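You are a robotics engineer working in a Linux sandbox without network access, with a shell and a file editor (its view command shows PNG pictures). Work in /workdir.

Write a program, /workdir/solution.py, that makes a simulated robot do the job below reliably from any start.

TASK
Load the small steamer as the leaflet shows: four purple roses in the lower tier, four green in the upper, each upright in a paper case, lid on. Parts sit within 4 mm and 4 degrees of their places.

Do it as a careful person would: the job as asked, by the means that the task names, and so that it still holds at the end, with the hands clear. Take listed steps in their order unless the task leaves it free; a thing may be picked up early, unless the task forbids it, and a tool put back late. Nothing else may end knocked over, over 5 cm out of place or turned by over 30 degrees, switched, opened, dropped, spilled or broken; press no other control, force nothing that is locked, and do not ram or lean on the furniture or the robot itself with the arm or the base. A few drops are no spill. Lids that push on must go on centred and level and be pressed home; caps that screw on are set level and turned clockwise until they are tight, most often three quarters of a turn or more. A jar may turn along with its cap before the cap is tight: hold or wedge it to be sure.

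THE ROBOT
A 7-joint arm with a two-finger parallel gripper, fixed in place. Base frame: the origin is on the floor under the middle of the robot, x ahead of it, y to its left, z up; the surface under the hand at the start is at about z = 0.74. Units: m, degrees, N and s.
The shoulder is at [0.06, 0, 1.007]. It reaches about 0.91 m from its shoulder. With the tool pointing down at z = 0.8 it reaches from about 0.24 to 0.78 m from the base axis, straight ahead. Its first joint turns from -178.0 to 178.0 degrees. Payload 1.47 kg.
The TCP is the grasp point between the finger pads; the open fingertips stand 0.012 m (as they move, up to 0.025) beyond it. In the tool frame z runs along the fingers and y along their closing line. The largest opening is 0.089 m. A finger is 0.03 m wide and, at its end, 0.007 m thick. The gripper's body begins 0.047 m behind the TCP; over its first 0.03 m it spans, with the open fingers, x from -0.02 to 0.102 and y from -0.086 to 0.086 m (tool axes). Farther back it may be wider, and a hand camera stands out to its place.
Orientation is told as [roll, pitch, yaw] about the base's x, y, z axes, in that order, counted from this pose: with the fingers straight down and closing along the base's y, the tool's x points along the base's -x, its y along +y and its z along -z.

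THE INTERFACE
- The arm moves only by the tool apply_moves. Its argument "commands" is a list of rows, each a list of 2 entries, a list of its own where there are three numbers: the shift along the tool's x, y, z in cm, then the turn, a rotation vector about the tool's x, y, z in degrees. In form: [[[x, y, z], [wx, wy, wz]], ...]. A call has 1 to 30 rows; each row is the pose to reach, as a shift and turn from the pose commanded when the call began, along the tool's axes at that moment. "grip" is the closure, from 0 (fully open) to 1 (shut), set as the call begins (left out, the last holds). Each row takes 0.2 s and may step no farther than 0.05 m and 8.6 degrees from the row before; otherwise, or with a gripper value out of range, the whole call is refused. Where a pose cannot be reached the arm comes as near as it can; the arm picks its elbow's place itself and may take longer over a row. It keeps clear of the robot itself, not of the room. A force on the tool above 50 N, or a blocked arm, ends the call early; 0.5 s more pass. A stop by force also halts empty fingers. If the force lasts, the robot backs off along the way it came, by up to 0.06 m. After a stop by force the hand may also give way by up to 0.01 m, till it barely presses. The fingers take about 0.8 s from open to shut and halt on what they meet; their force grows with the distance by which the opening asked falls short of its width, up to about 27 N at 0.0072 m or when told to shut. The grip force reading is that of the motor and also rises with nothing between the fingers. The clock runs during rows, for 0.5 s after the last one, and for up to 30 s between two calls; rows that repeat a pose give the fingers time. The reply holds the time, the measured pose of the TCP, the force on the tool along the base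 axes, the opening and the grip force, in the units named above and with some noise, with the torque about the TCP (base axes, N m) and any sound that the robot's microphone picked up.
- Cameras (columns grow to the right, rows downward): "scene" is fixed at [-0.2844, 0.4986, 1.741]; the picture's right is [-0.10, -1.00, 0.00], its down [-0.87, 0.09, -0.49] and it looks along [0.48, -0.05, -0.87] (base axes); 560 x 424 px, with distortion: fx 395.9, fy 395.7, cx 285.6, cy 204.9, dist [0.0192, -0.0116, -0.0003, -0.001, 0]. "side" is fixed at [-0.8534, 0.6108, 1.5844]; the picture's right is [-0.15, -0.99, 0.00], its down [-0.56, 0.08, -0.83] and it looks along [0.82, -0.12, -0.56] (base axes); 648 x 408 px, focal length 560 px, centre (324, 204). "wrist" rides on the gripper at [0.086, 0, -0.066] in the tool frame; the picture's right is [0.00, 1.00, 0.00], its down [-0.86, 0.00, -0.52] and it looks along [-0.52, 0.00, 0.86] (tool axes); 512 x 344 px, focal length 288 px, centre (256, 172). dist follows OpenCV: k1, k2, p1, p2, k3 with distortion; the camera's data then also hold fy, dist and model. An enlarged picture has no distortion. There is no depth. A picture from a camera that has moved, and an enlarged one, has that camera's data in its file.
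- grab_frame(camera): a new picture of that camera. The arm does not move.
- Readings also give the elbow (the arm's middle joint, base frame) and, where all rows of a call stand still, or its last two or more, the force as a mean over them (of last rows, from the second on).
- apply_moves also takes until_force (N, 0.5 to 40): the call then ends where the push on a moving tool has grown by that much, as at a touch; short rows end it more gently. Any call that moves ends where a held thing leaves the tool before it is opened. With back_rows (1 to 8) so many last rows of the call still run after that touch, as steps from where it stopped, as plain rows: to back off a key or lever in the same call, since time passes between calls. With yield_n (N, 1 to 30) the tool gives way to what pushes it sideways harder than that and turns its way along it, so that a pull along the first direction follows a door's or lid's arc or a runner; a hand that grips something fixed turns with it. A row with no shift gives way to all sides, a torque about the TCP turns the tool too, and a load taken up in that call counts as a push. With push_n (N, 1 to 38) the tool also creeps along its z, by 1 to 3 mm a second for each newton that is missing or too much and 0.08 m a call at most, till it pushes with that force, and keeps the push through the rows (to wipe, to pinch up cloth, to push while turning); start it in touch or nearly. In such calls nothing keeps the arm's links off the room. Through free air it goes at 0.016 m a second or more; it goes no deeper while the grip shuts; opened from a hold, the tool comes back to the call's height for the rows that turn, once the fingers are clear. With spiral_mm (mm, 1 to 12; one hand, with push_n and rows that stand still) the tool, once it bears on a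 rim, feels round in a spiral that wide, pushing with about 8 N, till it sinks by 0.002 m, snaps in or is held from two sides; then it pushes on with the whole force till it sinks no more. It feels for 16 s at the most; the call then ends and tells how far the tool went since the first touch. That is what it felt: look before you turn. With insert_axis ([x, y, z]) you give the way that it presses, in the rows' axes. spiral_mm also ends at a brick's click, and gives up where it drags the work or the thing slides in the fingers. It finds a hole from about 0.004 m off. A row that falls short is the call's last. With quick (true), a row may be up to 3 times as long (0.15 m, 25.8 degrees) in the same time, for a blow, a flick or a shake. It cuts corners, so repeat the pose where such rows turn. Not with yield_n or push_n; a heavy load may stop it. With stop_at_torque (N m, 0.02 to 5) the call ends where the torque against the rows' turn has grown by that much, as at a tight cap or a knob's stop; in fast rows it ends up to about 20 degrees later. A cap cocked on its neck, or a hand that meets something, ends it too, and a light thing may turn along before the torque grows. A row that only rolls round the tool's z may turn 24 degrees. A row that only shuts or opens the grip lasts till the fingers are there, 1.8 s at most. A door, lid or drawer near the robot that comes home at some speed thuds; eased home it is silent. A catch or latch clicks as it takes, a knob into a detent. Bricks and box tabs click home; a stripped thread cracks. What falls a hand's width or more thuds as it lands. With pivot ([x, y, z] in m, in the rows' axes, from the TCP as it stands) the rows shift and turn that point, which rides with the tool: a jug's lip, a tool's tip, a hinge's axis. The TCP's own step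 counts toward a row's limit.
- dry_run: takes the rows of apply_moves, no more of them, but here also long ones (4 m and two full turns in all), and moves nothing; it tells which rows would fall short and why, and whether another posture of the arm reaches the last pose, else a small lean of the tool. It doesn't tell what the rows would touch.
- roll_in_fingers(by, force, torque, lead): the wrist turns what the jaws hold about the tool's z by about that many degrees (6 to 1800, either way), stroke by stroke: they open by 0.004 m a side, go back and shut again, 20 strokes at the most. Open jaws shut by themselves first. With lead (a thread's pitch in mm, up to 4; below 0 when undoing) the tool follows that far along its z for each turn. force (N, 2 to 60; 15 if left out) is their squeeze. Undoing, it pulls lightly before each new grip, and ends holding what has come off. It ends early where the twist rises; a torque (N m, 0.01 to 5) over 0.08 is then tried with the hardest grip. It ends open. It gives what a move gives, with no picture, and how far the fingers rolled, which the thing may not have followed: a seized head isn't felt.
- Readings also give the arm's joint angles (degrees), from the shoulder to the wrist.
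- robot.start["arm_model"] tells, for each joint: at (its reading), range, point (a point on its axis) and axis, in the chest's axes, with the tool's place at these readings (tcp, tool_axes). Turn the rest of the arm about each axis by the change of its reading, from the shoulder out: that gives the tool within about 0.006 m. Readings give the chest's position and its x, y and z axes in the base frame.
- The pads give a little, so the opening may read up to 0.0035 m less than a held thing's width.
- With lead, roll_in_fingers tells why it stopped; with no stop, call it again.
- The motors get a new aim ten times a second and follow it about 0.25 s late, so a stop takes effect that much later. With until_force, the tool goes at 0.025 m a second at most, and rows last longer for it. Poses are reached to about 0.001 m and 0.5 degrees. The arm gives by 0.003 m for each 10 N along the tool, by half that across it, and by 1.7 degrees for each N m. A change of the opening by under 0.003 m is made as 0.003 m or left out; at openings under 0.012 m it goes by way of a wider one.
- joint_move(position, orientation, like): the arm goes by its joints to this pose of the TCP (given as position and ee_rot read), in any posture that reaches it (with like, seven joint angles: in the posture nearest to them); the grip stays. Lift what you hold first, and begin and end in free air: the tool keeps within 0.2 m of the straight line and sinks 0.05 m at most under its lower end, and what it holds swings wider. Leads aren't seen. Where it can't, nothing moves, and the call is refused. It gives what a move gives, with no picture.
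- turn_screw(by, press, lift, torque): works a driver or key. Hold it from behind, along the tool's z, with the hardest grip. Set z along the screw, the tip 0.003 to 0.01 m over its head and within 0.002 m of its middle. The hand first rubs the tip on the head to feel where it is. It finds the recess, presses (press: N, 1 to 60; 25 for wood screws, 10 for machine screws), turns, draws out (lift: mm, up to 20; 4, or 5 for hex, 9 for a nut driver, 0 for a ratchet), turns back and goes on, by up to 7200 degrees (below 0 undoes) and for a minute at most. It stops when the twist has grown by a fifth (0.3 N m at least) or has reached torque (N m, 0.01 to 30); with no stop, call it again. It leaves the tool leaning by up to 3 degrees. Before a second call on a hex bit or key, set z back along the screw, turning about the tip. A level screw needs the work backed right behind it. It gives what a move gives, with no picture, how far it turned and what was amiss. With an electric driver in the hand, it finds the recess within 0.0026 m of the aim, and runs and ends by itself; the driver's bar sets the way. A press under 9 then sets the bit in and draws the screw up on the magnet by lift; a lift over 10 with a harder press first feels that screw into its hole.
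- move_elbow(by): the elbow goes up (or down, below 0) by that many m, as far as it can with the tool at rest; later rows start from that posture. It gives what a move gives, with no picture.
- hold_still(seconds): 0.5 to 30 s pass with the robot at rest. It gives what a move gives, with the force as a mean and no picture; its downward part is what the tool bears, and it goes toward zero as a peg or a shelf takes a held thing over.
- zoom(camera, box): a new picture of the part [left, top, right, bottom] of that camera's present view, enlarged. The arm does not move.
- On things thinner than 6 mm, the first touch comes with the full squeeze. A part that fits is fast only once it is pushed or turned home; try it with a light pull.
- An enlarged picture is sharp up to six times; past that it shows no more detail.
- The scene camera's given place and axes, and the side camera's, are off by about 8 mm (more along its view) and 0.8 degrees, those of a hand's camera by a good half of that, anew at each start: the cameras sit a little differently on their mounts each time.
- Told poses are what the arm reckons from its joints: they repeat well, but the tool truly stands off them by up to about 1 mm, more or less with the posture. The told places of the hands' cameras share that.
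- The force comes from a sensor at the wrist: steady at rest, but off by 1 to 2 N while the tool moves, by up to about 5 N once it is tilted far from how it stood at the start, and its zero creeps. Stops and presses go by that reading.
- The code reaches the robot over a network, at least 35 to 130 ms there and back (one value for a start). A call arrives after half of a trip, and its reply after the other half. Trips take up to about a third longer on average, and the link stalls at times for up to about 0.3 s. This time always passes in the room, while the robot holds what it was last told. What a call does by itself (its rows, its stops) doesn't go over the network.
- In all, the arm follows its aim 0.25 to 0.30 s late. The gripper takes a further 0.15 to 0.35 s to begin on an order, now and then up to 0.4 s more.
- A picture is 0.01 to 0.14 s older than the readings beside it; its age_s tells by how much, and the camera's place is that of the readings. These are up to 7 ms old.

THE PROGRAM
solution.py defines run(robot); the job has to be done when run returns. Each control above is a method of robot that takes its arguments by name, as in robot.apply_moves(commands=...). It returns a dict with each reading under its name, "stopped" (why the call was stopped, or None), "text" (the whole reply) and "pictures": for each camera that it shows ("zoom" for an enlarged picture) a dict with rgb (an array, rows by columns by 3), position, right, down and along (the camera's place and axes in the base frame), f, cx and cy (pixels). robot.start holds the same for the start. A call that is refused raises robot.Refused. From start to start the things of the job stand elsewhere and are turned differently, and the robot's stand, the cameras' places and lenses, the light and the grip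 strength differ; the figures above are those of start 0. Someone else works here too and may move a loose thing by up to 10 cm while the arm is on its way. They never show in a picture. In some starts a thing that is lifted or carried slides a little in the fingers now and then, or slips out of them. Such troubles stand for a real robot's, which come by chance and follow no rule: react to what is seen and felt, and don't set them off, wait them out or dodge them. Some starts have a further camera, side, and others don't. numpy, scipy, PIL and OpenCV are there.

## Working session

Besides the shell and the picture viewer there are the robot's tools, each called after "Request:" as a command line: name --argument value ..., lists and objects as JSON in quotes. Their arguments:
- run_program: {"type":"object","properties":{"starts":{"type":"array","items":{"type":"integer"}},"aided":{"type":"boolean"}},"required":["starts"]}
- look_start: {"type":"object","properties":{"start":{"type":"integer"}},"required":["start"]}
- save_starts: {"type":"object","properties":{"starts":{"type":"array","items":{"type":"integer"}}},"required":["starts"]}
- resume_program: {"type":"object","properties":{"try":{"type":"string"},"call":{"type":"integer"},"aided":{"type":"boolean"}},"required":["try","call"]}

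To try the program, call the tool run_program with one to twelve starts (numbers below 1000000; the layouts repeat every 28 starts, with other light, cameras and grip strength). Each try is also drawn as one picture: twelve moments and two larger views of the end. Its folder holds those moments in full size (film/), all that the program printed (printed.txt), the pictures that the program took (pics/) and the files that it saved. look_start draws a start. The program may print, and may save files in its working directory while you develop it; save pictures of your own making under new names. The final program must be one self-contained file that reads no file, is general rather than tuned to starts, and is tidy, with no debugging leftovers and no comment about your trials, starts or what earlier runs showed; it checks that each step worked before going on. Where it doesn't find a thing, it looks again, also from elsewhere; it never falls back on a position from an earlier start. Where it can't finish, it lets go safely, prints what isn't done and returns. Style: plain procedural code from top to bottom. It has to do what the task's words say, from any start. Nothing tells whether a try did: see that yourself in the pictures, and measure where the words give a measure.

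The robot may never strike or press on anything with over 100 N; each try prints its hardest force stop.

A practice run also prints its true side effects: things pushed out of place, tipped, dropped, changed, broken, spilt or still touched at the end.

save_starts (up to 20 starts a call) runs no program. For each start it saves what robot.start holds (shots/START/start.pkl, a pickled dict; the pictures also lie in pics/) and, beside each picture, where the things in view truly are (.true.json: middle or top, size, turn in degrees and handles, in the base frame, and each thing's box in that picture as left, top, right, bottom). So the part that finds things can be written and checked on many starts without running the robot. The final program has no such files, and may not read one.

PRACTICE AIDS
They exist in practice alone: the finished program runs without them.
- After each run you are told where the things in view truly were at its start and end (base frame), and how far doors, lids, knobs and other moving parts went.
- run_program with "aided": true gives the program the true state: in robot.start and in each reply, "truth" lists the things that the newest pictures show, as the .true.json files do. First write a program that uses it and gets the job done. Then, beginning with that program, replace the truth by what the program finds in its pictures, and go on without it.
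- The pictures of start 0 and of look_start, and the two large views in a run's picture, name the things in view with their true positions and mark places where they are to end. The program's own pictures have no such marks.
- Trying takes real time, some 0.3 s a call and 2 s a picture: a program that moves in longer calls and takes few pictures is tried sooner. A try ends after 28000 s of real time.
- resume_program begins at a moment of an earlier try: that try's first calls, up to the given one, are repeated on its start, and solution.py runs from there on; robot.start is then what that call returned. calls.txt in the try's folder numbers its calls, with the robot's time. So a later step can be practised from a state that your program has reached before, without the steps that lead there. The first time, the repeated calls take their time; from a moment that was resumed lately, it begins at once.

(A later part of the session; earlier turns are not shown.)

```bash
cd /workdir && sed -n 1,520p solution.py
```

```text
"""Load the small steamer: tier, cases, purple roses, tier, cases, green roses, lid.

Everything is found with the wrist camera. Poses are 4 x 4 matrices in the base frame; the pose of a
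thing has its origin under its middle and, for the steamer's parts, its x along the handles' line.
"""
from functools import lru_cache
from itertools import product
from types import SimpleNamespace

import cv2
import numpy as np
from scipy.ndimage import map_coordinates, maximum_filter
from scipy.optimize import least_squares
from scipy.spatial.transform import Rotation

TABLE = 0.74
SHOULDER = np.array([0.06, 0.0, 1.007])
UP = np.array([0.0, 0.0, 1.0])
CIRCLE = np.array([[np.cos(angle), np.sin(angle), 0] for angle in np.radians(np.arange(0, 360, 20))])
FLIP = np.diag([1.0, -1, -1, 1])
REACH = 0.640
CAMERA_PLACE, CAMERA_AXIS = np.array([0.086, 0, -0.066]), np.array([-0.516, 0, 0.857])

# Sizes of the things, m.
HEIGHT = {"pan": 0.060, "tier": 0.072, "lid": 0.071, "case": 0.017, "purple": 0.036, "green": 0.036}
WIDTH = {"case": 0.054, "purple": 0.042, "green": 0.042}
WALL_IN, WALL_OUT = 0.0825, 0.0857
NESTING = 0.0105
FLOOR, HOLE_LEVEL, CASE_FLOOR = 0.015, 0.013, 0.003
HOLES = np.array([[0.024 * i, 0.024 * j, HOLE_LEVEL] for i, j in product(range(-3, 4), repeat=2)])
SLOT = 0.0398
RIM_RADIUS, RIM_HEIGHT = 0.0267, 0.0145
ROSE_MIDDLE, ROSE_EYE = 0.015, 0.0335
ROSE_PARTS = ((0.0175, 0.0, 0.019), (0.012, 0.019, 0.029), (0.007, 0.029, 0.034))  # radius, bottom, top
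KNOB = 0.064
SAG = 0.1  # how much lower a tier reaches when it hangs askew from the fingertips

# The least score at which a case's rim or a rose's spiral counts as seen.
MATCH = 0.33

# Openings of the fingers, m: going round a thing, holding it, and letting it go.
OPEN, SNUG = 0.089, 0.062
WIDE = {"case": 0.068, "purple": 0.054, "green": 0.054}
CLOSED = {"case": 0.0495, "purple": 0.0395, "green": 0.0395, "tier": 0.0, "lid": 0.0}
LOOSE = {"case": 0.059, "purple": 0.048, "green": 0.048, "tier": 0.04, "lid": 0.05}

COLOURS = ("purple", "green")
NAMES = {"pan": "pan", "tier": "tier", "lid": "lid",
         "case": "paper case", "purple": "purple rose", "green": "green rose"}
ALL_THINGS = {"pan": 1, "tier": 2, "lid": 1, "case": 8, "purple": 4, "green": 4}

state = SimpleNamespace()


class Trouble(Exception):
    """A step did not go as planned."""


# ---------------------------------------------------------------- geometry

def pose(position, yaw=0.0):
    matrix = np.eye(4)
    cos, sin = np.cos(np.radians(yaw)), np.sin(np.radians(yaw))
    matrix[:2, :2] = [[cos, -sin], [sin, cos]]
    matrix[:3, 3] = position
    return matrix


def turn(degrees):
    """The pose that turns by a rotation vector."""
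    matrix = np.eye(4)
    matrix[:3, :3] = Rotation.from_rotvec(degrees, degrees=True).as_matrix()
    return matrix


def shifted(matrix, by):
    return pose(by) @ matrix


def between(first, second):
    """The second pose as seen from the first."""
    return np.linalg.inv(first) @ second


def carry_points(matrix, points):
    return np.asarray(points) @ matrix[:3, :3].T + matrix[:3, 3]


def yaw_of(matrix):
    return np.degrees(np.arctan2(matrix[1, 0] - matrix[0, 1], matrix[0, 0] + matrix[1, 1]))


def apart(first, second):
    """The level distance between two poses."""
    return np.linalg.norm(first[:2, 3] - second[:2, 3])


def deviation(first, second):
    """How far a corner of the steamer's parts moves, at the most, from one pose to the other."""
    corners = outline_of("tier")
    return np.linalg.norm(carry_points(first, corners) - carry_points(second, corners), axis=1).max()


def wrap(angle, period=360):
    return (angle + period / 2) % period - period / 2


def bearing(point):
    return np.degrees(np.arctan2(point[1], point[0] - SHOULDER[0]))


def radius(point):
    return np.linalg.norm(point[:2] - SHOULDER[:2])


def polar(angle, distance, z):
    angle = np.radians(angle)
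    return np.array([SHOULDER[0] + distance * np.cos(angle), distance * np.sin(angle), z])


def hand_pose(position, heading, tilt=0.0):
    """The camera's side of the hand points along heading, and the fingers lean that way by tilt."""
    return pose(position, heading) @ turn([0, -tilt, 0]) @ FLIP


def fingertip(gap):
    """How far the fingertips stand beyond the TCP."""
    return np.sqrt(0.055 ** 2 - (gap / 2 - 0.009) ** 2) - 0.030


def finger_boxes(gap):
    """The fingers as boxes (x, y and z ranges) in the tool frame."""
    tip = fingertip(gap)
    parts = [(0.015, 0.007, 0, 0.012), (0.015, 0.013, 0.012, 0.042),
             (0.016, 0.018, 0.042, 0.07), (0.007, 0.032, 0.054, 0.08)]
    return [((-half, half), (side * gap / 2, side * (gap / 2 + thick)), (tip - start, tip - end))
            for half, thick, start, end in parts for side in (1, -1)]


def outline_of(kind):
    """The corners of a thing's foot, in its own frame."""
    half = WIDTH.get(kind, 0.174) / 2
    return np.array(list(product((half, -half), (half, -half), [0])))


# ---------------------------------------------------------------- pictures

def make_view(picture, tool, gap):
    camera = pose(picture["position"])
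    camera[:3, :3] = np.transpose([picture["right"], picture["down"], picture["along"]])
    colour = np.log(np.asarray(picture["rgb"], np.float32) + 8)
    view = {"camera": camera, "f": picture["f"], "centre": np.array([picture["cx"], picture["cy"]]) - 0.5,
            "colour": colour, "grey": colour.mean(2), "tool": tool}
    free = np.ones(colour.shape[:2], np.uint8)
    for box in finger_boxes(gap):
        corners = project(view, carry_points(tool, list(product(*box))))
        cv2.fillConvexPoly(free, cv2.convexHull(corners.astype(np.int32)), 0)
    view["free"] = cv2.erode(free, np.ones((9, 9), np.uint8)).astype(np.float32)
    return view


def eye(view):
    return (view["camera"] @ state.mount)[:3, 3]


def project(view, points):
    local = carry_points(np.linalg.inv(view["camera"] @ state.mount), points)
    return view["centre"] + view["f"] * local[..., :2] / np.maximum(local[..., 2:], 1e-3)


def aim_point(view, z):
    """Where the camera's axis meets the level z."""
    camera = view["camera"] @ state.mount
    return camera[:3, 3] + camera[:3, 2] * (z - camera[2, 3]) / camera[2, 2]


def sample(image, pixels):
    return map_coordinates(image, [pixels[..., 1], pixels[..., 0]], order=1)


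def flatten(view, image, plane, half, step):
    """The image as it would look on the xy plane of a pose, with that pose's origin in the middle."""
    count = round(half / step)
    local = between(view["camera"] @ state.mount, plane @ pose([-count * step, -count * step, 0]))
    lens = np.array([[view["f"], 0, view["centre"][0]], [0, view["f"], view["centre"][1]], [0, 0, 1]])
    mapping = lens @ (local[:3, [0, 1, 3]] * [step, step, 1])
    border = cv2.BORDER_CONSTANT if image is view["free"] else cv2.BORDER_REPLICATE
    return cv2.warpPerspective(image, mapping, (2 * count + 1,) * 2,
                               flags=cv2.INTER_LINEAR | cv2.WARP_INVERSE_MAP, borderMode=border)


def peaks(score, step, spacing, least, most):
    """The best local maxima of a flattened score map, as (score, [x, y, 0]) about its middle."""
    size = round(spacing / step) | 1
    rows, columns = np.nonzero((score >= cv2.dilate(score, np.ones((size, size), np.uint8))) & (score > least))
    middle = len(score) // 2
    return [(score[rows[k], columns[k]], np.array([columns[k] - middle, rows[k] - middle, 0]) * step)
            for k in np.argsort(-score[rows, columns])[:most]]


def summit(score):
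    """The place (column, row) of a map's highest inner point, to a fraction of a pixel, about its middle."""
    row, column = np.array(np.unravel_index(score[1:-1, 1:-1].argmax(), np.array(score.shape) - 2)) + 1
    place = []
    for index, (before, at, after) in ((column, score[row, column - 1:column + 2]),
                                       (row, score[row - 1:row + 2, column])):
        bend = max(2 * at - before - after, 1e-9)
        place.append(index + np.clip((after - before) / 2 / bend, -1, 1) - len(score) // 2)
    return np.array(place), score[row, column]


def strongest(found, spacing):
    """Of detections that lie closer together than spacing, keep the best."""
    kept = []
    for thing in sorted(found, key=lambda thing: -thing["score"]):
        if all(apart(thing["pose"], other["pose"]) > spacing for other in kept):
            kept.append(thing)
    return kept


# ---------------------------------------------------------------- cases and roses

def offsets(half, step):
    """The points of a square patch about its middle, as complex numbers."""
    grid = np.arange(-round(half / step), round(half / step) + 1) * step
    return grid + 1j * grid[:, None]


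def correlate(image, kernel):
    parts = (np.real, np.imag) if np.iscomplexobj(kernel) else (np.real,)
    return sum(cv2.matchTemplate(np.float32(part(image)), np.float32(part(kernel)), cv2.TM_CCORR) for part in parts)


def slope_of(grey):
    """The brightness gradient, as complex numbers."""
    return (cv2.Sobel(grey, -1, 1, 0) + 1j * cv2.Sobel(grey, -1, 0, 1)) / 8


def circle_map(view, plane, half, step, inner, outer):
    """How well the edges round each point of the plane run in circles, between two radii."""
    spot = offsets(outer, step)
    half += spot.real.max()
    slope = slope_of(cv2.GaussianBlur(flatten(view, view["grey"], plane, half, step), (0, 0), 0.8))
    doubled = slope ** 2 / (abs(slope) ** 2 + 0.02 ** 2) * flatten(view, view["free"], plane, half, step)
    ring = (abs(spot) > inner) & (abs(spot) < outer)
    return correlate(doubled, ring * np.exp(2j * np.angle(spot)) / ring.sum())


def rim_map(view, plane, half, step):
    """How much of a thin, bright ring as large as a case's rim runs round each point of the plane."""
    spot = offsets(0.031, step)
    half += spot.real.max()
    pixel = max(0.00085, np.linalg.norm(eye(view) - plane[:3, 3]) / view["f"])
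    grey = cv2.GaussianBlur(flatten(view, view["grey"], plane, half, step), (0, 0), 0.8)
    free = flatten(view, view["free"], plane, half, step)
    brush = cv2.getStructuringElement(cv2.MORPH_ELLIPSE, (round(4 * pixel / step) | 1,) * 2)
    lines = np.clip(cv2.morphologyEx(grey, cv2.MORPH_TOPHAT, brush) / 0.075, 0, 1) * free
    slope = slope_of(grey)
    slope *= free / np.hypot(abs(slope), 1.3e-5 / pixel)
    inner, ring, outer = (np.exp(-((abs(spot) - RIM_RADIUS - side * pixel) / 0.0008) ** 2) for side in (-1.3, 0, 1.3))
    score = correlate(lines, ring) + correlate(slope, (inner - outer) / 2 * np.exp(1j * np.angle(spot)))
    return score / 2 / np.maximum(correlate(free, ring), 0.6 * ring.sum())


def colour_map(view, kind, plane, half, step):
    """How much of a rose-sized patch round each point of the plane has the colour of that kind of rose."""
    if kind not in view:
        red, green, blue = np.moveaxis(cv2.GaussianBlur(view["colour"], (0, 0), 0.7) - state.white, 2, 0)
        if kind == "purple":
            strength = np.minimum(blue - green - 0.15, 2 * (red - green)) / 0.2
        else:
            strength = np.minimum(green - blue - 0.35, 4 * (green - red)) / 0.4
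        view[kind] = np.clip(strength, 0, 1) * view["free"]
    spot = offsets(0.024, step)
    half += spot.real.max()
    patch = np.maximum(0.024 ** 2 - abs(spot) ** 2, 0)
    image = flatten(view, view[kind], plane, half, step) * flatten(view, view["free"], plane, half, step)
    return correlate(image, patch / patch.sum())


def match_round(view, kind, guess, search):
    """The exact pose of an upright case (by its rim) or rose (by the eye of its spiral) near a guess."""
    step = 0.0005
    if kind == "case":
        scores = rim_map(view, guess @ pose(UP * RIM_HEIGHT), search, step)
    else:
        scores = circle_map(view, guess @ pose(UP * ROSE_EYE), search, step, 0.002, 0.009)
        scores *= colour_map(view, kind, guess @ pose(UP * ROSE_MIDDLE), search, step) > 0.5
    offset, score = summit(scores)
    return {"kind": kind, "pose": guess @ pose([*(offset * step), 0]), "score": score}


def find_upturned(view, floor, half, least=0.55):
    """Cases that lie upside down round a pose, by their bottoms: plain discs, brighter than the wall round them."""
    step, plane = 0.001, floor @ pose(UP * HEIGHT["case"])
    spot = offsets(0.026, step)
    half += spot.real.max()
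    slope = slope_of(flatten(view, view["grey"], plane, half, step))
    slope *= flatten(view, view["free"], plane, half, step) / np.hypot(abs(slope), 0.04)
    ring, disc = abs(abs(spot) - 0.024) < step, abs(spot) < 0.02
    edge = -correlate(slope, ring * np.exp(1j * np.angle(spot)) / ring.sum())
    scores = edge - correlate(abs(slope), disc / disc.sum())
    return [{"kind": "case", "pose": floor @ pose(place), "score": score, "slope": 180}
            for score, place in peaks(scores, step, 0.04, least, 4)]


def match_any_way(view, kind, guess):
    """A case or rose near a guessed pose. One that has fallen over has a slope, and a rose its x toward the bud."""
    upright = match_round(view, kind, guess, 0.008)
    if upright["score"] > MATCH:
        return upright
    if kind == "case":
        return (find_upturned(view, guess, 0.012, MATCH) + [upright])[0]
    step, plane, place = 0.001, guess @ pose(UP * 0.02), guess[:3, 3]
    patch = flatten(view, view[kind], plane, 0.04, step)
    fits = []
    for slope, yaw in [(180, bearing(place) + 180), *product((90, 112), range(0, 360, 10))]:
        lying = pose(place + UP * 0.019, yaw) @ turn([0, slope, 0]) @ pose(-UP * 0.018)
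        drawing = np.zeros_like(view["free"])
        for size, *ends in ROSE_PARTS:
            corners = project(view, carry_points(lying, np.vstack([CIRCLE * size + UP * end for end in ends])))
            cv2.fillConvexPoly(drawing, cv2.convexHull(np.int32(corners * 16)), 1, shift=4)
        template = flatten(view, drawing, plane, 0.028, step)
        offset, score = summit(cv2.matchTemplate(patch, template, cv2.TM_CCOEFF_NORMED))
        middle = carry_points(guess, [*(offset * step), 0])
        fits.append({"kind": kind, "pose": pose(middle, yaw), "score": score, "slope": slope})
    return max(fits, key=lambda fit: fit["score"])


def match_case(view, guess, search):
    """Match a drawing of an empty case, as the camera would see it, near a guessed pose."""
    plane = guess @ pose(UP * RIM_HEIGHT)
    x, y, height = between(plane, pose(eye(view)))[:3, 3]
    step = max(0.0005, 0.7 * np.linalg.norm([x, y, height]) / view["f"])
    spot = offsets(0.04, step)
    scales = height / (height + np.linspace(0.0135, 0, 5))
    discs = [size * scale - abs(spot - (x + 1j * y) * (1 - scale))
             for scale, size in zip(scales, np.linspace(0.022, 0.026, 5))]
    outline = np.max(discs, 0)
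    drawing = 1.2 * ((discs[0] > 0) & (discs[-1] > 0)) - (outline > 0)
    drawing[abs(discs[-1]) < 0.0008] = 0.6
    mask = (outline > -0.005) & (flatten(view, view["free"], plane, 0.04, step) > 0.99)
    if mask.sum() < 0.6 * (outline > -0.005).sum():
        return {"kind": "case", "pose": guess, "score": 0.0}
    scores = cv2.matchTemplate(flatten(view, view["grey"], plane, 0.04 + search, step),
                               cv2.GaussianBlur(drawing.astype(np.float32), (0, 0), 1.0),
                               cv2.TM_CCOEFF_NORMED, mask=mask.astype(np.float32))
    offset, score = summit(np.nan_to_num(scores, posinf=0, neginf=0))
    return {"kind": "case", "pose": guess @ pose([*(offset * step), 0]), "score": score}


def find_round(view, kind):
    """All cases, or roses of one colour, on the table.

    Beside the steamer, which may hide a part of it, a case is known by its rim alone.
    """
    step, half, guesses = 0.002, 0.4, []
    level = RIM_HEIGHT if kind == "case" else ROSE_MIDDLE
    plane = pose(aim_point(view, TABLE + level))
    if kind == "case":
        for roundness, spot in peaks(circle_map(view, plane, half, step, 0.0195, 0.0285), step, 0.05, 0.3, 14):
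            guess = plane @ pose(spot - UP * level)
            whole = match_case(view, match_case(view, guess, 0.015)["pose"], 0.005)
            rim = match_round(view, kind, guess, 0.012)
            if whole["score"] * roundness > 0.28:
                guesses.append(whole["pose"])
            elif rim["score"] > 0.55 and any(apart(rim["pose"], part["pose"]) < 0.17 for part in state.stack):
                guesses.append(rim["pose"])
    else:
        for _, spot in peaks(colour_map(view, kind, plane, half, step), step, 0.05, 0.65, 14):
            guesses.append(plane @ pose(spot - UP * level))
    found = [match_any_way(view, kind, guess) if kind in COLOURS and np.linalg.norm(eye(view) - guess[:3, 3]) < 0.45
             else match_round(view, kind, guess, 0.008) for guess in guesses]
    found = [thing for thing in found if thing["score"] > (0.85 if "slope" in thing else MATCH)]
    if kind == "case":
        found += find_upturned(view, plane @ pose(-UP * level), 0.3)
    return strongest(found, 0.03)


def find_inside(view, tier):
    """The cases and roses in a tier."""
    step, half, found = 0.0005, 0.064, []
    floor = tier @ pose(UP * FLOOR)
    for _, spot in peaks(rim_map(view, floor @ pose(UP * RIM_HEIGHT), half, step), step, 0.05, 0.35, 5):
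        found.append(match_round(view, "case", floor @ pose(spot), 0.003))
    found = strongest(found + find_upturned(view, floor, half), 0.02)
    floor = floor @ pose(UP * CASE_FLOOR)
    for kind in COLOURS:
        spots = peaks(colour_map(view, kind, floor @ pose(UP * ROSE_MIDDLE), half, step), step, 0.05, 0.6, 5)
        found += strongest([match_any_way(view, kind, floor @ pose(spot)) for _, spot in spots], 0.02)
    return found


# ---------------------------------------------------------------- pan, tiers and lid

def square_edges(half, z, length):
    """The four sides of a square, each in two halves, as pairs of end points."""
    return [carry_points(pose([0, 0, z], yaw), [[half, 0, 0], [half, way * length, 0]])
            for yaw in (0, 90, 180, 270) for way in (1, -1)]


@lru_cache
def edges_of(kind):
    if kind == "lid":
        ribs = [carry_points(pose([0, 0, 0], yaw), [[0.022, 0.022, 0.043], [0.068, 0.068, 0.020]])
                for yaw in (0, 90, 180, 270)]
        return np.array(square_edges(0.087, 0.0135, 0.08) + square_edges(0.0725, 0.0175, 0.068) + ribs)
    top = HEIGHT[kind] - 0.001
    bar = [[[0.114, 0, 0], [0.114, way * 0.025, 0]] for way in (1, -1)]
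    bar += [[[0.104, y, 0], [0.112, y, 0]] for y in (-0.028, 0.028)]
    handles = [carry_points(pose([0, 0, top - 0.015], yaw), edge) for yaw in (0, 180) for edge in bar]
    return np.array(square_edges(WALL_IN, top, 0.075) + square_edges(WALL_OUT, top, 0.075)
                    + square_edges(WALL_IN, top - 0.057, 0.07) + handles)


def edge_strength(view, poses, edges, blur):
    """For each pose and edge, the mean step in brightness across that edge in the picture."""
    if blur not in view:
        view[blur] = cv2.GaussianBlur(view["grey"], (0, 0), blur)
    ends = project(view, np.array([carry_points(matrix, edges) for matrix in poses]))
    along = ends[:, :, 1:] - ends[:, :, :1]
    points = ends[:, :, :1] + along * np.linspace(0, 1, 16)[:, None]
    across = along[..., ::-1] * [1, -1] / np.linalg.norm(along, axis=-1, keepdims=True) * max(0.6, blur)
    steps = sample(view[blur], points + across) - sample(view[blur], points - across)
    return abs((np.clip(steps, -0.4, 0.4) * (sample(view["free"], points) > 0.99)).mean(-1))


def edge_scores(views, kind, poses, blur=0.5):
    return np.mean([np.sqrt(edge_strength(view, poses, edges_of(kind), blur)).mean(1) for view in views], 0)


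def fit_edges(views, kind, guess, search, depth=0.0):
    """Shift and turn a pose until the thing's edges lie on those in the pictures."""
    sight = between(guess, pose(eye(views[0])))[:3, 3]
    ways = [(np.array([1, 0, 0]), 0, search), (np.array([0, 1, 0]), 0, search), (np.zeros(3), 600, search)]
    if depth:
        ways.append((sight / sight[2], 0, depth))
    for share, blur in ((1, 1.2), (0.7, 0.8), (0.5, 0.5), (0.15, 0.5)):
        for shift, yaw, span in ways:
            poses = [guess @ pose(shift * by, yaw * by) for by in np.linspace(-span, span, 41) * share]
            scores = edge_scores(views, kind, poses, blur)
            guess = poses[scores.argmax()]
    return {"kind": kind, "pose": guess, "score": scores.max()}


def prominence(views, kind, matrix):
    """By how much a thing's edges fit better at a pose than anywhere one hole's spacing off it."""
    scores = edge_scores(views, kind, [matrix @ pose([x, y, 0]) for x, y in product((0, -0.024, 0.024), repeat=2)])
    return scores[0] - scores[1:].max()


def square_spots(view, z, half):
    """Poses at which four straight edges form a square on the level z."""
    step, found = 0.002, []
    reach = round(half / step)
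    for yaw in range(0, 90, 4):
        plane = pose(aim_point(view, z), yaw)
        grey = cv2.GaussianBlur(flatten(view, view["grey"], plane, 0.4, step), (0, 0), 0.7)
        free = flatten(view, view["free"], plane, 0.4, step)
        score = 0
        for across, box, axis in (((1, 0), (1, 2 * reach - 5), 1), ((0, 1), (2 * reach - 5, 1), 0)):
            slope = np.clip(cv2.Sobel(grey, -1, *across) / 8, -0.06, 0.06) / 0.06 * free
            line = np.sqrt(maximum_filter(abs(cv2.blur(slope, box)), 3, axes=axis))
            score = score + np.roll(line, reach, axis) + np.roll(line, -reach, axis)
        found += [{"pose": plane @ pose(spot), "score": value} for value, spot in peaks(score / 4, step, 0.05, 0.55, 5)]
    return [spot["pose"] for spot in strongest(found, 0.02)[:6]]


def find_holes(view, tier, search):
    """The holes of a tier's floor that show near their places: their indices and pixels."""
    step, size = 0.0005, round(search / 0.0005)
    plane = tier @ pose(UP * HOLE_LEVEL)
    grey = cv2.GaussianBlur(flatten(view, view["grey"], plane, 0.09, step), (0, 0), 6)
    xx, yy, xy = (cv2.Sobel(grey, -1, *order) * 9 for order in ((2, 0), (0, 2), (1, 1)))
    blobs = np.sqrt(np.maximum(xx * yy - xy ** 2, 0))
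    free = cv2.erode(flatten(view, view["free"], plane, 0.09, step), np.ones((13, 13), np.uint8))
    indices, spots = [], []
    for index, hole in enumerate(HOLES):
        column, row = np.round(hole[:2] / step).astype(int) + len(grey) // 2
        offset, strength = summit(blobs[row - size:row + size + 1, column - size:column + size + 1])
        in_sight = free[row + round(offset[1]), column + round(offset[0])] > 0.99
        if in_sight and strength > 0.04 and abs(offset).max() < size - 1:
            indices.append(index)
            spots.append(hole + [*(offset * step), 0])
    return np.array(indices, int), project(view, carry_points(tier, np.reshape(spots, (-1, 3))))


def nudged(matrix, change):
    return matrix @ pose(change[:3]) @ turn(np.degrees(change[3:]))


def fit_holes(view, guess, level=True):
    """A tier's pose from its holes, with the number of holes that agree as its score."""
    free = np.array([1, 1, 0, 0, 0, 1]) if level else np.ones(6)
    for search in (0.011, 0.006, 0.003):
        indices, pixels = find_holes(view, guess, search)
        if len(indices) < 6:
            return {"kind": "tier", "pose": guess, "score": 0}
        scale = view["f"] / np.linalg.norm(eye(view) - guess[:3, 3]) * 0.0003

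        def misses(change):
            return (project(view, carry_points(nudged(guess, change * free), HOLES[indices])) - pixels).ravel() / scale

        result = least_squares(misses, np.zeros(6), loss="cauchy", f_scale=search / 0.003, x_scale=0.001)
        guess = nudged(guess, result.x * free)
    return {"kind": "tier", "pose": guess, "score": int((np.hypot(*result.fun.reshape(-1, 2).T) < 2.5).sum())}


def fit_vessel(view, kind, spot):
    """The pan or a tier under a square, turned so that its handles fit."""
    fits = [fit_edges([view], kind, spot @ pose(-UP * 0.065, yaw), 0.014) for yaw in (0, 90)]
    return max(fits, key=lambda fit: fit["score"])


def find_vessels(view, z=TABLE):
    """The pan and the empty tiers on the level z: a tier has holes in its floor, the pan none."""
    found = []
    for spot in square_spots(view, z + 0.065, 0.084):
        pan, tier = fit_vessel(view, "pan", spot), fit_vessel(view, "tier", spot)
        holes = fit_holes(view, tier["pose"], level=False)["score"]
```

```bash
cd /workdir && sed -n 520,1080p solution.py
```

```text
        holes = fit_holes(view, tier["pose"], level=False)["score"]
        in_sight = sample(view["free"], project(view, carry_points(pan["pose"], HOLES))).mean()
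        if holes >= 20 and tier["score"] > 0.27:
            found.append(tier)
        elif holes < 12 and in_sight > 0.8 and pan["score"] > 0.3:
            found.append(pan)
    return strongest(found, 0.15)


def find_lid(view, z=TABLE):
    """Lids on the level z: a dark knob with a square rim round it."""
    step, found = 0.002, []
    plane = pose(aim_point(view, z + KNOB))
    grey = flatten(view, view["grey"], plane, 0.4, step)
    dark = np.clip(state.white.mean() - cv2.dilate(grey, np.ones((5, 5), np.uint8)), 0, 1.2)
    score = (cv2.GaussianBlur(dark, (0, 0), 3) - cv2.GaussianBlur(dark, (0, 0), 9))
    score *= cv2.erode(flatten(view, view["free"], plane, 0.4, step), np.ones((11, 11), np.uint8))
    for _, spot in peaks(score, step, 0.05, 0.15, 8):
        poses = [plane @ pose(spot + [x, y, -KNOB], yaw)
                 for x, y, yaw in product((-0.004, 0, 0.004), (-0.004, 0, 0.004), range(0, 90, 3))]
        found.append(fit_edges([view], "lid", poses[edge_scores([view], "lid", poses, 1.2).argmax()], 0.006))
    return strongest([lid for lid in found if lid["score"] > 0.26], 0.15)


def fit_mount(sightings, tier):
    """Fit the camera's true place on the hand to sightings of one tier's holes.

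    Gives the tier's pose and the typical miss in pixels.
    """
    def unpack(values):
        state.mount = nudged(np.eye(4), values[:6])
        return tier @ pose([values[6], values[7], 0], np.degrees(values[8]))

    def misses(values):
        holes = carry_points(unpack(values), HOLES)
        return np.concatenate([(project(view, holes[indices]) - pixels).ravel() / 2
                               for view, indices, pixels in sightings] + [values[:3] / 0.008, values[3:6] / 0.01])

    result = least_squares(misses, np.zeros(9), loss="soft_l1", x_scale=0.001)
    return unpack(result.x), 2 * np.median(abs(result.fun))


# ---------------------------------------------------------------- reach and room

def to_polar(tool):
    """A hand pose as bearing, radius, height, heading (counted from outward) and lean."""
    place, heading = tool[:3, 3], yaw_of(tool @ FLIP)
    lean = Rotation.from_matrix((pose(place, -heading) @ tool @ FLIP)[:3, :3]).as_rotvec(degrees=True)
    return np.array([bearing(place), radius(place), place[2], wrap(heading - bearing(place)), *lean])


def from_polar(values):
    return pose(polar(*values[:3]), values[0] + values[3]) @ turn(values[4:]) @ FLIP


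def wrist(tool):
    """The wrist's distance from the shoulder, by how many degrees it is bent, and its place."""
    along = tool[:3, 2]
    flange = tool[:3, 3] - 0.2468 * along - SHOULDER
    out = flange - (flange @ along) * along
    out /= np.linalg.norm(out)
    centre = flange - 0.076 * out
    distance = np.linalg.norm(centre)
    elbow = np.arccos(min(1, (distance ** 2 + 0.3512 ** 2 - 0.2977 ** 2) / (2 * distance * 0.3512)))
    slope = np.arccos(centre[2] / distance) + elbow + np.radians(12.75)
    forearm = np.append(centre[:2] / np.linalg.norm(centre[:2]) * np.sin(slope), np.cos(slope))
    return distance, np.degrees(np.arctan2(forearm @ out, forearm @ along)), centre + SHOULDER


def within_reach(tool, pivot=None):
    """The pose, leaned outward about a pivot (or the TCP) as far as it takes to reach it."""
    place = tool[:3, 3] if pivot is None else pivot
    axis = np.cross(place - SHOULDER, UP) / radius(place)
    for lean in np.arange(0, 50, 0.25):
        leaned = pose(place) @ turn(axis * lean) @ pose(-place) @ tool
        if wrist(leaned)[0] <= REACH:
            break
    return leaned


@lru_cache(maxsize=64)
def hand_points(gap):
    """Points on the edges of the fingers, the gripper's body and its fittings, in the tool frame."""
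    linkage = gap / 2 + 0.042
    boxes = finger_boxes(gap) + [((-0.02, 0.02), (-linkage, linkage), (-0.047, -0.09))]
    halves = [((0.02, 0.106), 0.02, (-0.047, -0.11)), ((-0.057, -0.02), 0.022, (-0.078, -0.14)),
              ((-0.04, 0.04), 0.055, (-0.077, -0.15)), ((-0.05, 0.05), 0.065, (-0.14, -0.25))]
    boxes += [(x, (0, side * y), z) for x, y, z in halves for side in (1, -1)]
    points = []
    for box in boxes:
        grid = np.array(list(product(*(np.linspace(*ends, int(abs(ends[1] - ends[0]) / 0.005) + 2) for ends in box))))
        points.append(grid[sum(np.isin(grid[:, k], box[k]) for k in range(3)) >= 2])
    return np.concatenate(points)


def distance_to(thing, points):
    """How close the points come to a thing, taken as solid from its top down."""
    x, y, z = carry_points(np.linalg.inv(thing["pose"]), points).T
    x, y, above = abs(x), abs(y), z - HEIGHT[thing["kind"]]
    if thing["kind"] in WIDTH:
        return np.maximum(np.hypot(x, y) - WIDTH[thing["kind"]] / 2, above).min()
    ring = np.maximum(x, y)
    if thing["kind"] == "lid":
        return np.maximum(ring - 0.088, z - np.interp(ring, [0.02, 0.022, 0.0725], [0.071, 0.048, 0.02])).min()
    wall = np.maximum(np.maximum(WALL_IN - ring, ring - WALL_OUT), above)
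    handles = np.max([abs(x - 0.1) - 0.015, y - 0.028, above + 0.012], 0)
    return min(wall.min(), handles.min())


def top_of(thing):
    return thing["pose"][2, 3] + HEIGHT[thing["kind"]]


def inland(point):
    """How far a point lies inside the part of the table where things have been seen."""
    area = cv2.convexHull(np.float32([seen[:2, 3] for seen in state.seen]))
    return cv2.pointPolygonTest(area, point[:2], True)


def openness(point, things):
    """How well the hand can work at a point: clear of things, the more so of tall ones, and of the table's edge."""
    room = [distance_to(thing, [point]) - (top_of(thing) - point[2]) / 2 for thing in things]
    return min(0.06, inland(point) + 0.02, *room) - 0.1 * abs(radius(point) - 0.52)


def strain(tool, gap, things):
    """What it costs to have the hand at that pose; inf where it is out of reach or has no room.

    A pose that has been tried before costs more.
    """
    distance, bend, joint = wrist(tool)
    heading = to_polar(tool)[3]
    if distance > REACH or abs(heading) > 151 or bend < (3 if abs(heading) < 3 else 16):
        return np.inf
    points = carry_points(tool, hand_points(gap))
    room = 0.02
    for thing in things:
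        low = points[points[:, 2] < top_of(thing) + room]
        if len(low) and apart(thing["pose"], tool) < 0.3:
            room = min(room, distance_to(thing, low))
        if joint[2] < top_of(thing) + 0.08:
            room = min(room, distance_to(thing, [joint]) - 0.06)
        if room < 0.0015:
            return np.inf
    tries = sum(np.linalg.norm((tool - other) * [1, 1, 1, 10]) < 0.3 for other in state.tried)
    return 0.01 / room + (heading / 120) ** 2 + max(0, 25 - bend) / 10 + max(0, distance - 0.628) * 100 + tries


def clear_of(level, tool, gap):
    """The hand's pose, lifted where a part of the hand would be lower than a level."""
    return shifted(tool, UP * max(0, level - carry_points(tool, hand_points(gap))[:, 2].min()))


def round_grips(kind):
    """The ways to hold a case or a rose, as (cost, the tool's pose in the thing's frame)."""
    grips = []
    for tilt, aside in product((0, 5, 10, 15, 20, 26, 32, 38, 44, 50), (-0.009, -0.005, 0, 0.004, 0.008)):
        height = max(0.005 if kind == "case" else 0.009, 0.0045 + (aside + 0.015) * np.sin(np.radians(tilt)))
        off_middle = aside + (0.0145 - height) * np.sin(np.radians(tilt))
        if height < 0.0105 and abs(off_middle) < 0.0088:
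            tool = hand_pose(UP * height, 0, tilt) @ pose([-aside, 0, -fingertip(WIDTH[kind])])
            grips.append(((tilt / 30) ** 2 + 0.5 * (tilt < 10) + (off_middle / 0.007) ** 2, tool))
    return grips


def best_heading(spot, grip, gap, things):
    """The cheapest hand pose that holds a round thing on the spot by that grip, as (cost, pose)."""
    place = spot[:3, 3]
    tools = [pose(place, bearing(place) + heading) @ grip for heading in range(-150, 151, 6)]
    costs = [strain(tool, gap, things) for tool in tools]
    return min(costs), tools[np.argmin(costs)]


# ---------------------------------------------------------------- moving

def note(reply):
    state.tool = pose(reply["position"])
    state.tool[:3, :3] = Rotation.from_euler("xyz", reply["ee_rot"], degrees=True).as_matrix() * [-1, 1, -1]
    state.gap, state.squeeze, state.joints = reply["finger_gap"], reply["grip_force"], reply["joint angles"]
    state.force = np.linalg.norm(reply["ft_force"])
    return reply["stopped"]


def step_between(first, second):
    """The shift (m) and the turn (degrees) from one pose to another, in the first one's axes."""
    step = between(first, second)
    return step[:3, 3], Rotation.from_matrix(step[:3, :3]).as_rotvec(degrees=True)


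def miss(target):
    """How far the tool is from a pose, in m and in degrees."""
    return [np.linalg.norm(part) for part in step_between(state.tool, target)]


def send(poses, gap=None, **options):
    """Run rows counted from the measured pose, which takes out any steady lag of the arm."""
    if gap is not None:
        state.asked, options["grip"] = gap, float(np.clip(1 - gap / OPEN, 0, 1))
    steps = [step_between(state.tool, target) for target in poses]
    rows = [[(100 * shift).tolist(), twist.tolist()] for shift, twist in steps]
    return note(state.robot.apply_moves(commands=rows, **options))


def set_gap(gap):
    send([state.tool], gap)


def glide(start, end, **options):
    """Go between two polar poses, easing in and out. Gives the reason if the arm stopped early."""
    def along(share):
        return within_reach(from_polar(start + (end - start) * share))

    marks = [along(share) for share in np.linspace(0, 1, 9)]
    length, angle = 8 * np.linalg.norm([step_between(*pair) for pair in zip(marks, marks[1:])], axis=2).max(0)
    gain = 0.005 if state.held else 0.012
    count = int(max(1.6 * length / 0.046, 1.6 * angle / 8, np.sqrt(5 * length / gain))) + 1
    if count > 29:
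        middle = (start + end) / 2
        return glide(start, middle, **options) or glide(middle, end, **options)
    shares = (1 - np.cos(np.linspace(0, np.pi, count + 1)[1:])) / 2
    return send([along(share) for share in [*shares, 1]], **options)


def move(target, **options):
    """Go straight to a pose. With until_force, tells whether the hand touched something on the way."""
    for _ in range(4):
        stopped = glide(to_polar(state.tool), to_polar(target), **options)
        distance, angle = miss(within_reach(target))
        if not stopped and distance < 0.006 and angle < 3:
            return False
        if stopped and "left the tool" in stopped:
            check_hold()
        elif stopped and "as was asked" in stopped:
            return True
        elif stopped or state.force > 12:
            raise Trouble("the arm was " + (stopped or "held up"))
    raise Trouble("the arm does not get to its goal")


def settle(target):
    """Go to a pose as exactly as the arm can."""
    for _ in range(3):
        distance, angle = miss(within_reach(target))
        if distance > 0.0009 or angle > 0.6:
            move(target)


def lower(target, force=4.0):
    """Go down to a pose, feeling for contact. Gives the height that was left at a touch."""
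    if move(shifted(target, UP * 0.003), until_force=force) or move(target, until_force=force):
        return state.tool[2, 3] - target[2, 3]
    return 0.0


def raised(tool, level):
    """The pose, lifted so that the hand and what it holds are no lower than a level."""
    points = hand_points(round(state.gap, 2))
    if state.held:
        foot = outline_of(state.held["kind"]) - UP * state.held["sag"]
        points = np.vstack([points, carry_points(state.held["grasp"], foot)])
    lifted = tool
    for _ in range(2):
        lifted = shifted(lifted, UP * max(0, level - carry_points(within_reach(lifted), points)[:, 2].min()))
    return lifted


def safe_level():
    return max([TABLE + HEIGHT["tier"], *map(top_of, state.stack + state.things + state.doubts)]) + 0.025


def rise():
    above = raised(state.tool, safe_level())
    if miss(above)[0] > 0.004:
        move(above)


def carry_tier(target):
    """Carry a tier across feeling for contact, as it may swing down in the fingers.

    The force reading drifts as the hand turns, so a stop counts only if it keeps coming.
    """
    for _ in range(3):
        check_hold()
        if not move(target, until_force=3):
            return
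    state.held["sag"] = SAG
    raise Trouble("the tier touched something on its way")


def travel(target, gap=None):
    """Go up, across and down to a pose; the fingers take the given opening on the way across."""
    rise()
    above = raised(target, safe_level())
    if state.held and state.held["kind"] == "tier":
        carry_tier(above)
    else:
        # The hand leans less at half way where the wrist would otherwise turn over.
        way = np.linspace(to_polar(state.tool), to_polar(above), 11)
        if min(wrist(within_reach(from_polar(values)))[1] for values in way[1:-1]) < 6:
            move(raised(from_polar(way[5] * [1, 1, 1, 1, 0.5, 0.5, 0.5]), safe_level()), gap=gap)
        move(above, gap=gap)
    if abs(state.joints[2]) > 35:
        note(state.robot.move_elbow(by=0.3))
    if above[2, 3] > target[2, 3] + 0.001 and move(target, until_force=5):
        raise Trouble("the hand touched something on its way down")


def take_posture():
    """Go high above the table and bring the arm into its plain posture, camera outward."""
    move(raised(state.tool, 1.06))
    angle = bearing(state.tool[:3, 3])
    for distance, height in ((0.48, 1.08), (0.48, 1.2), (0.36, 1.1), (0.55, 1.08)):
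        try:
            return note(state.robot.joint_move(position=polar(angle, distance, height).tolist(),
                                               orientation=[0, 0, float(wrap(angle + 180))],
                                               like=[float(angle), 0, 0, 100, 0, 80, 0]))
        except state.robot.Refused:
            continue
    raise Trouble("the arm finds no way into its plain posture")


# ---------------------------------------------------------------- looking

def look():
    picture = state.robot.grab_frame(camera="wrist")["pictures"]["wrist"]
    return make_view(picture, state.tool, state.gap)


def look_at(point, heading=0, distance=0.27, tilt=31):
    """Aim the camera at a point, leaning the hand as the arm's reach demands, and take a picture."""
    for lean in range(tilt, -10, -3):
        tool = hand_pose(point, bearing(point) + heading, lean) @ pose(-distance * CAMERA_AXIS - CAMERA_PLACE)
        tool = within_reach(tool, point)
        if wrist(tool)[1] > 25:
            break
    travel(raised(tool, safe_level()), OPEN)
    return look()


def covers(big, thing):
    """Whether a thing's middle is within the outline of the pan, a tier or the lid."""
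    return abs(between(big["pose"], thing["pose"])[:2, 3]).max() < 0.095


def hides(big, thing, view):
    """Whether the pan, a tier or the lid stands between the camera and a thing's place on the table."""
    place = thing["pose"][:3, 3]
    share = (big["pose"][2, 3] - TABLE) / (eye(view)[2] - TABLE)
    return covers(big, {"pose": pose(place + (eye(view) - place) * share)})


def in_work_area(point):
    """Whether a point is within the arm's range, and not on the robot's own stand or behind it."""
    return 0.2 < radius(point) < 0.9 and abs(bearing(point)) < 120


def take_stock(view, kinds):
    """Enter the things of these kinds that the picture shows on the table."""
    found = find_vessels(view) if {"pan", "tier"} & set(kinds) else []
    found += find_lid(view) if "lid" in kinds else []
    found += [thing for kind in WIDTH if kind in kinds for thing in find_round(view, kind)]
    for thing in found:
        big = thing["kind"] not in WIDTH
        rivals = [other for other in state.things if (other["kind"] not in WIDTH) == big
                  and apart(thing["pose"], other["pose"]) < (0.15 if big else 0.035)]
        hidden = any(hides(other, thing, view) for other in state.stack + state.things
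                     if other["kind"] not in WIDTH and not any(other is rival for rival in rivals))
        beaten = big and any(rival["score"] > thing["score"] for rival in rivals)
        if not hidden and not beaten and in_work_area(thing["pose"][:3, 3]):
            forget(*rivals, *(other for other in state.things if big and covers(thing, other)))
            state.things.append(thing)
            state.seen.append(thing["pose"])


def forget(*things):
    state.things = [other for other in state.things if not any(other is thing for thing in things)]


def known(kind):
    return [thing for thing in state.things if thing["kind"] == kind]


def search(wanted):
    """Look over the table, from each thing seen on to its neighbours, until so many of each kind are known."""
    def complete():
        return all(len(known(kind)) >= count for kind, count in wanted.items())

    for offset, (distance, tilt, spacing) in product((0, 0.5), ((0.53, 31, 20), (0.64, 40, 22), (0.47, 12, 36))):
        angles = bearing(state.tool[:3, 3]) + np.arange(-7 + offset, 8) * spacing
        stops = [hand_pose(polar(angle, distance, 1.08 - 0.06 * offset), angle, tilt)
                 for angle in angles if abs(angle) < 113]
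        while not complete():
            nearby = [k for k, stop in enumerate(stops)
                      if min((apart(stop, seen) for seen in state.seen), default=0) < 0.25]
            if not nearby:
                break
            travel(stops.pop(min(nearby, key=lambda k: apart(stops[k], state.tool))), OPEN)
            view = look()
            state.shades.append(view["colour"][view["grey"] > np.median(view["grey"])][::50])
            state.white = np.median(np.concatenate(state.shades), 0)
            take_stock(view, [kind for kind in HEIGHT if kind in WIDTH or kind in wanted])
    return complete()


def locate(kind):
    """The nearest thing of that kind on the table, searched for if none is known."""
    if not search({kind: 1}):
        raise Trouble("no " + NAMES[kind] + " is to be seen")
    return min(known(kind), key=lambda thing: radius(thing["pose"][:3, 3]))


def measure(thing):
    """Find the exact pose of the pan, a tier or the lid, and the sides with the handles, from two close views."""
    kind, middle = thing["kind"], thing["pose"][:3, 3] + UP * 0.03
    views = [look_at(middle, heading, tilt=25) for heading in (-45, 45)]
    rough = [fit_edges(views, kind, thing["pose"] @ pose([0, 0, 0], yaw), 0.012) for yaw in (0, 90)]
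    seen = fit_edges(views, kind, max(rough, key=lambda fit: fit["score"])["pose"], 0.006)
    if kind == "tier":
        holes = fit_holes(views[1], seen["pose"], level=False)
        leans = holes["score"] >= 20 and holes["pose"][2, 2] < np.cos(np.radians(2))
        seen = fit_edges(views, kind, holes["pose"], 0.004) if leans else seen
    if prominence(views, kind, seen["pose"]) < (0.1 if kind == "pan" else 0.06):
        raise lost(thing, "is not where it was")
    thing["pose"] = seen["pose"]


def on_top(height):
    """The pose that high over the foot of the steamer's top part, half way between its middle and the pan's."""
    pan, top = state.stack[0]["pose"], state.stack[-1]["pose"]
    return pose([*(pan + top)[:2, 3] / 2, top[2, 3] + height], yaw_of(top))


def next_seat():
    return on_top(HEIGHT[state.stack[-1]["kind"]] - NESTING)


def follow(seen):
    """Shift and turn what is known of the whole steamer, so that its top part lines up with this pose."""
    top = state.stack[-1]["pose"]
    change = pose([*seen[:2, 3], top[2, 3]], yaw_of(top) + wrap(yaw_of(seen) - yaw_of(top), 90)) @ np.linalg.inv(top)
    for part in state.stack:
        part["pose"] = change @ part["pose"]


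def lost(thing, how):
    """Strike a thing off, to be looked for again where it was. Gives the trouble to raise."""
    forget(thing)
    state.doubts.append(thing)
    return Trouble(f"the {NAMES[thing['kind']]} {how}")


def look_again(thing):
    """Renew what is known round the place where a thing was: on the table and, for its parts, on the steamer."""
    kind = thing["kind"]
    forget(*(other for other in state.things if other["kind"] in WIDTH and apart(other["pose"], thing["pose"]) < 0.08))
    view = look_at(np.append(thing["pose"][:2, 3], TABLE), distance=0.3 if kind in WIDTH else 0.42)
    take_stock(view, {*WIDTH, kind})
    if kind not in WIDTH and state.stack and apart(thing["pose"], next_seat()) < 0.15:
        seat = next_seat()
        view = look_at(seat[:3, 3], distance=0.35)
        found = (find_lid if kind == "lid" else find_vessels)(view, seat[2, 3])
        state.things += [part for part in found if part["kind"] == kind and apart(part["pose"], seat) < 0.06]


def calibrate():
    """Work out how the camera truly sits on the hand, from a tier seen from several sides."""
    tier, sightings, error = locate("tier")["pose"], [], np.inf
    for place in ((0, 0.33, 31), (45, 0.27, 25), (90, 0.24, 12), (0, 0.22, 15), (-45, 0.27, 25), (-90, 0.24, 12)):
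        view = look_at(tier[:3, 3] + UP * FLOOR, *place)
        seen = fit_holes(view, fit_edges([view], "tier", tier, 0.015)["pose"], level=False)
        if seen["score"] >= 20:
            sightings.append((view, *find_holes(view, seen["pose"], 0.003)))
            tier, error = fit_mount(sightings, tier)
    state.things = []
    if len(sightings) < 4 or error > 1:
        state.mount = np.eye(4)
        raise Trouble("the pictures of the tier do not agree")


# ---------------------------------------------------------------- handling

def others(*things):
    """Everything that the hand has to keep clear of, but for these things."""
    return [other for other in state.things + state.stack + state.inside if not any(other is thing for thing in things)]


def held_pose():
    return state.tool @ state.held["grasp"]


def check_hold(view=None):
    """Make sure that the thing taken up is still between the fingers."""
    if not state.held:
        return
    kind = state.held["kind"]
    if kind == "case":
        holding = (state.gap > state.asked + 0.0018
                   or match_round(view or look(), kind, held_pose(), 0.012)["score"] > MATCH)
    elif kind in WIDTH:
        holding = colour_map(view or look(), kind, held_pose() @ pose(UP * ROSE_MIDDLE), 0.01, 0.001).max() > 0.6
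    else:
        holding = state.gap > {"tier": 0.0012, "lid": 0.015}[kind]
    if not holding:
        thing, state.held = {"kind": kind, "pose": held_pose()}, None
        raise lost(thing, "is not in the hand")
    # A tier that has slid down to the fingertips hangs askew and prises them apart.
    if kind == "tier" and state.gap > 0.0038 and not state.held["sag"]:
        state.held["sag"] = SAG
        raise Trouble("the tier has slid in the fingers")


def check_seat_in_hand(view):
    """Make sure that the held case or rose sits as it was taken. Gives its shift along the pads."""
    check_hold(view)
    kind, expected = state.held["kind"], held_pose()
    seen = match_round(view, kind, expected, 0.005)
    if seen["score"] < 0.75 * MATCH or apart(seen["pose"], expected) > 0.0042:
        raise Trouble("the " + NAMES[kind] + " has slid in the fingers")
    # A rose that has sunk a little looks the same as one that has shifted.
    return expected[:3, 0] * between(expected, seen["pose"])[0, 3] * (0.75 if kind == "case" else 0.3)


def close_on(thing):
    """Close the fingers and let them come to rest, which takes a while on soft dough.

    A case that lies upside down is held where it is a little narrower.
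    """
    set_gap(CLOSED[thing["kind"]] - 0.0015 * (thing["kind"] == "case" and "slope" in thing))
    for _ in range(4):
        note(state.robot.hold_still(seconds=1.0))
        if thing["kind"] not in COLOURS or (state.squeeze < 2.5 and abs(state.gap - state.asked) < 0.0013):
            break


def grasp(thing, tool, grip):
    """Go down round a thing and close the fingers on it."""
    settle(shifted(tool, UP * (state.tool[2, 3] - tool[2, 3])))
    if lower(tool) > 0.002:
        raise lost(thing, "does not fit between the fingers")
    close_on(thing)
    place = tool @ np.linalg.inv(grip) if thing["kind"] in WIDTH else thing["pose"]
    state.held = {"kind": thing["kind"], "grasp": np.linalg.inv(grip), "from": place, "sag": 0.0}
    state.inside = [other for other in state.inside if other is not thing]
    forget(*(other for other in state.things if apart(other["pose"], thing["pose"]) < 0.015))


def release():
    set_gap(LOOSE[state.held["kind"]])
    state.held = None
    rise()


def put_down(tool):
    """Set what is held down gently, with the hand at this pose."""
    kind, place = state.held["kind"], tool @ state.held["grasp"]
    if apart(state.tool, tool) > 0.005 or miss(tool)[1] > 20:
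        travel(raised(tool, safe_level()))
    lower(tool, 8 if kind == "tier" else 4)
    level = TABLE if place[2, 3] < TABLE + 0.04 else place[2, 3]
    thing = {"kind": kind, "pose": pose([*place[:2, 3], level], yaw_of(place)), "score": 0.0}
    if level == TABLE or kind not in WIDTH:
```

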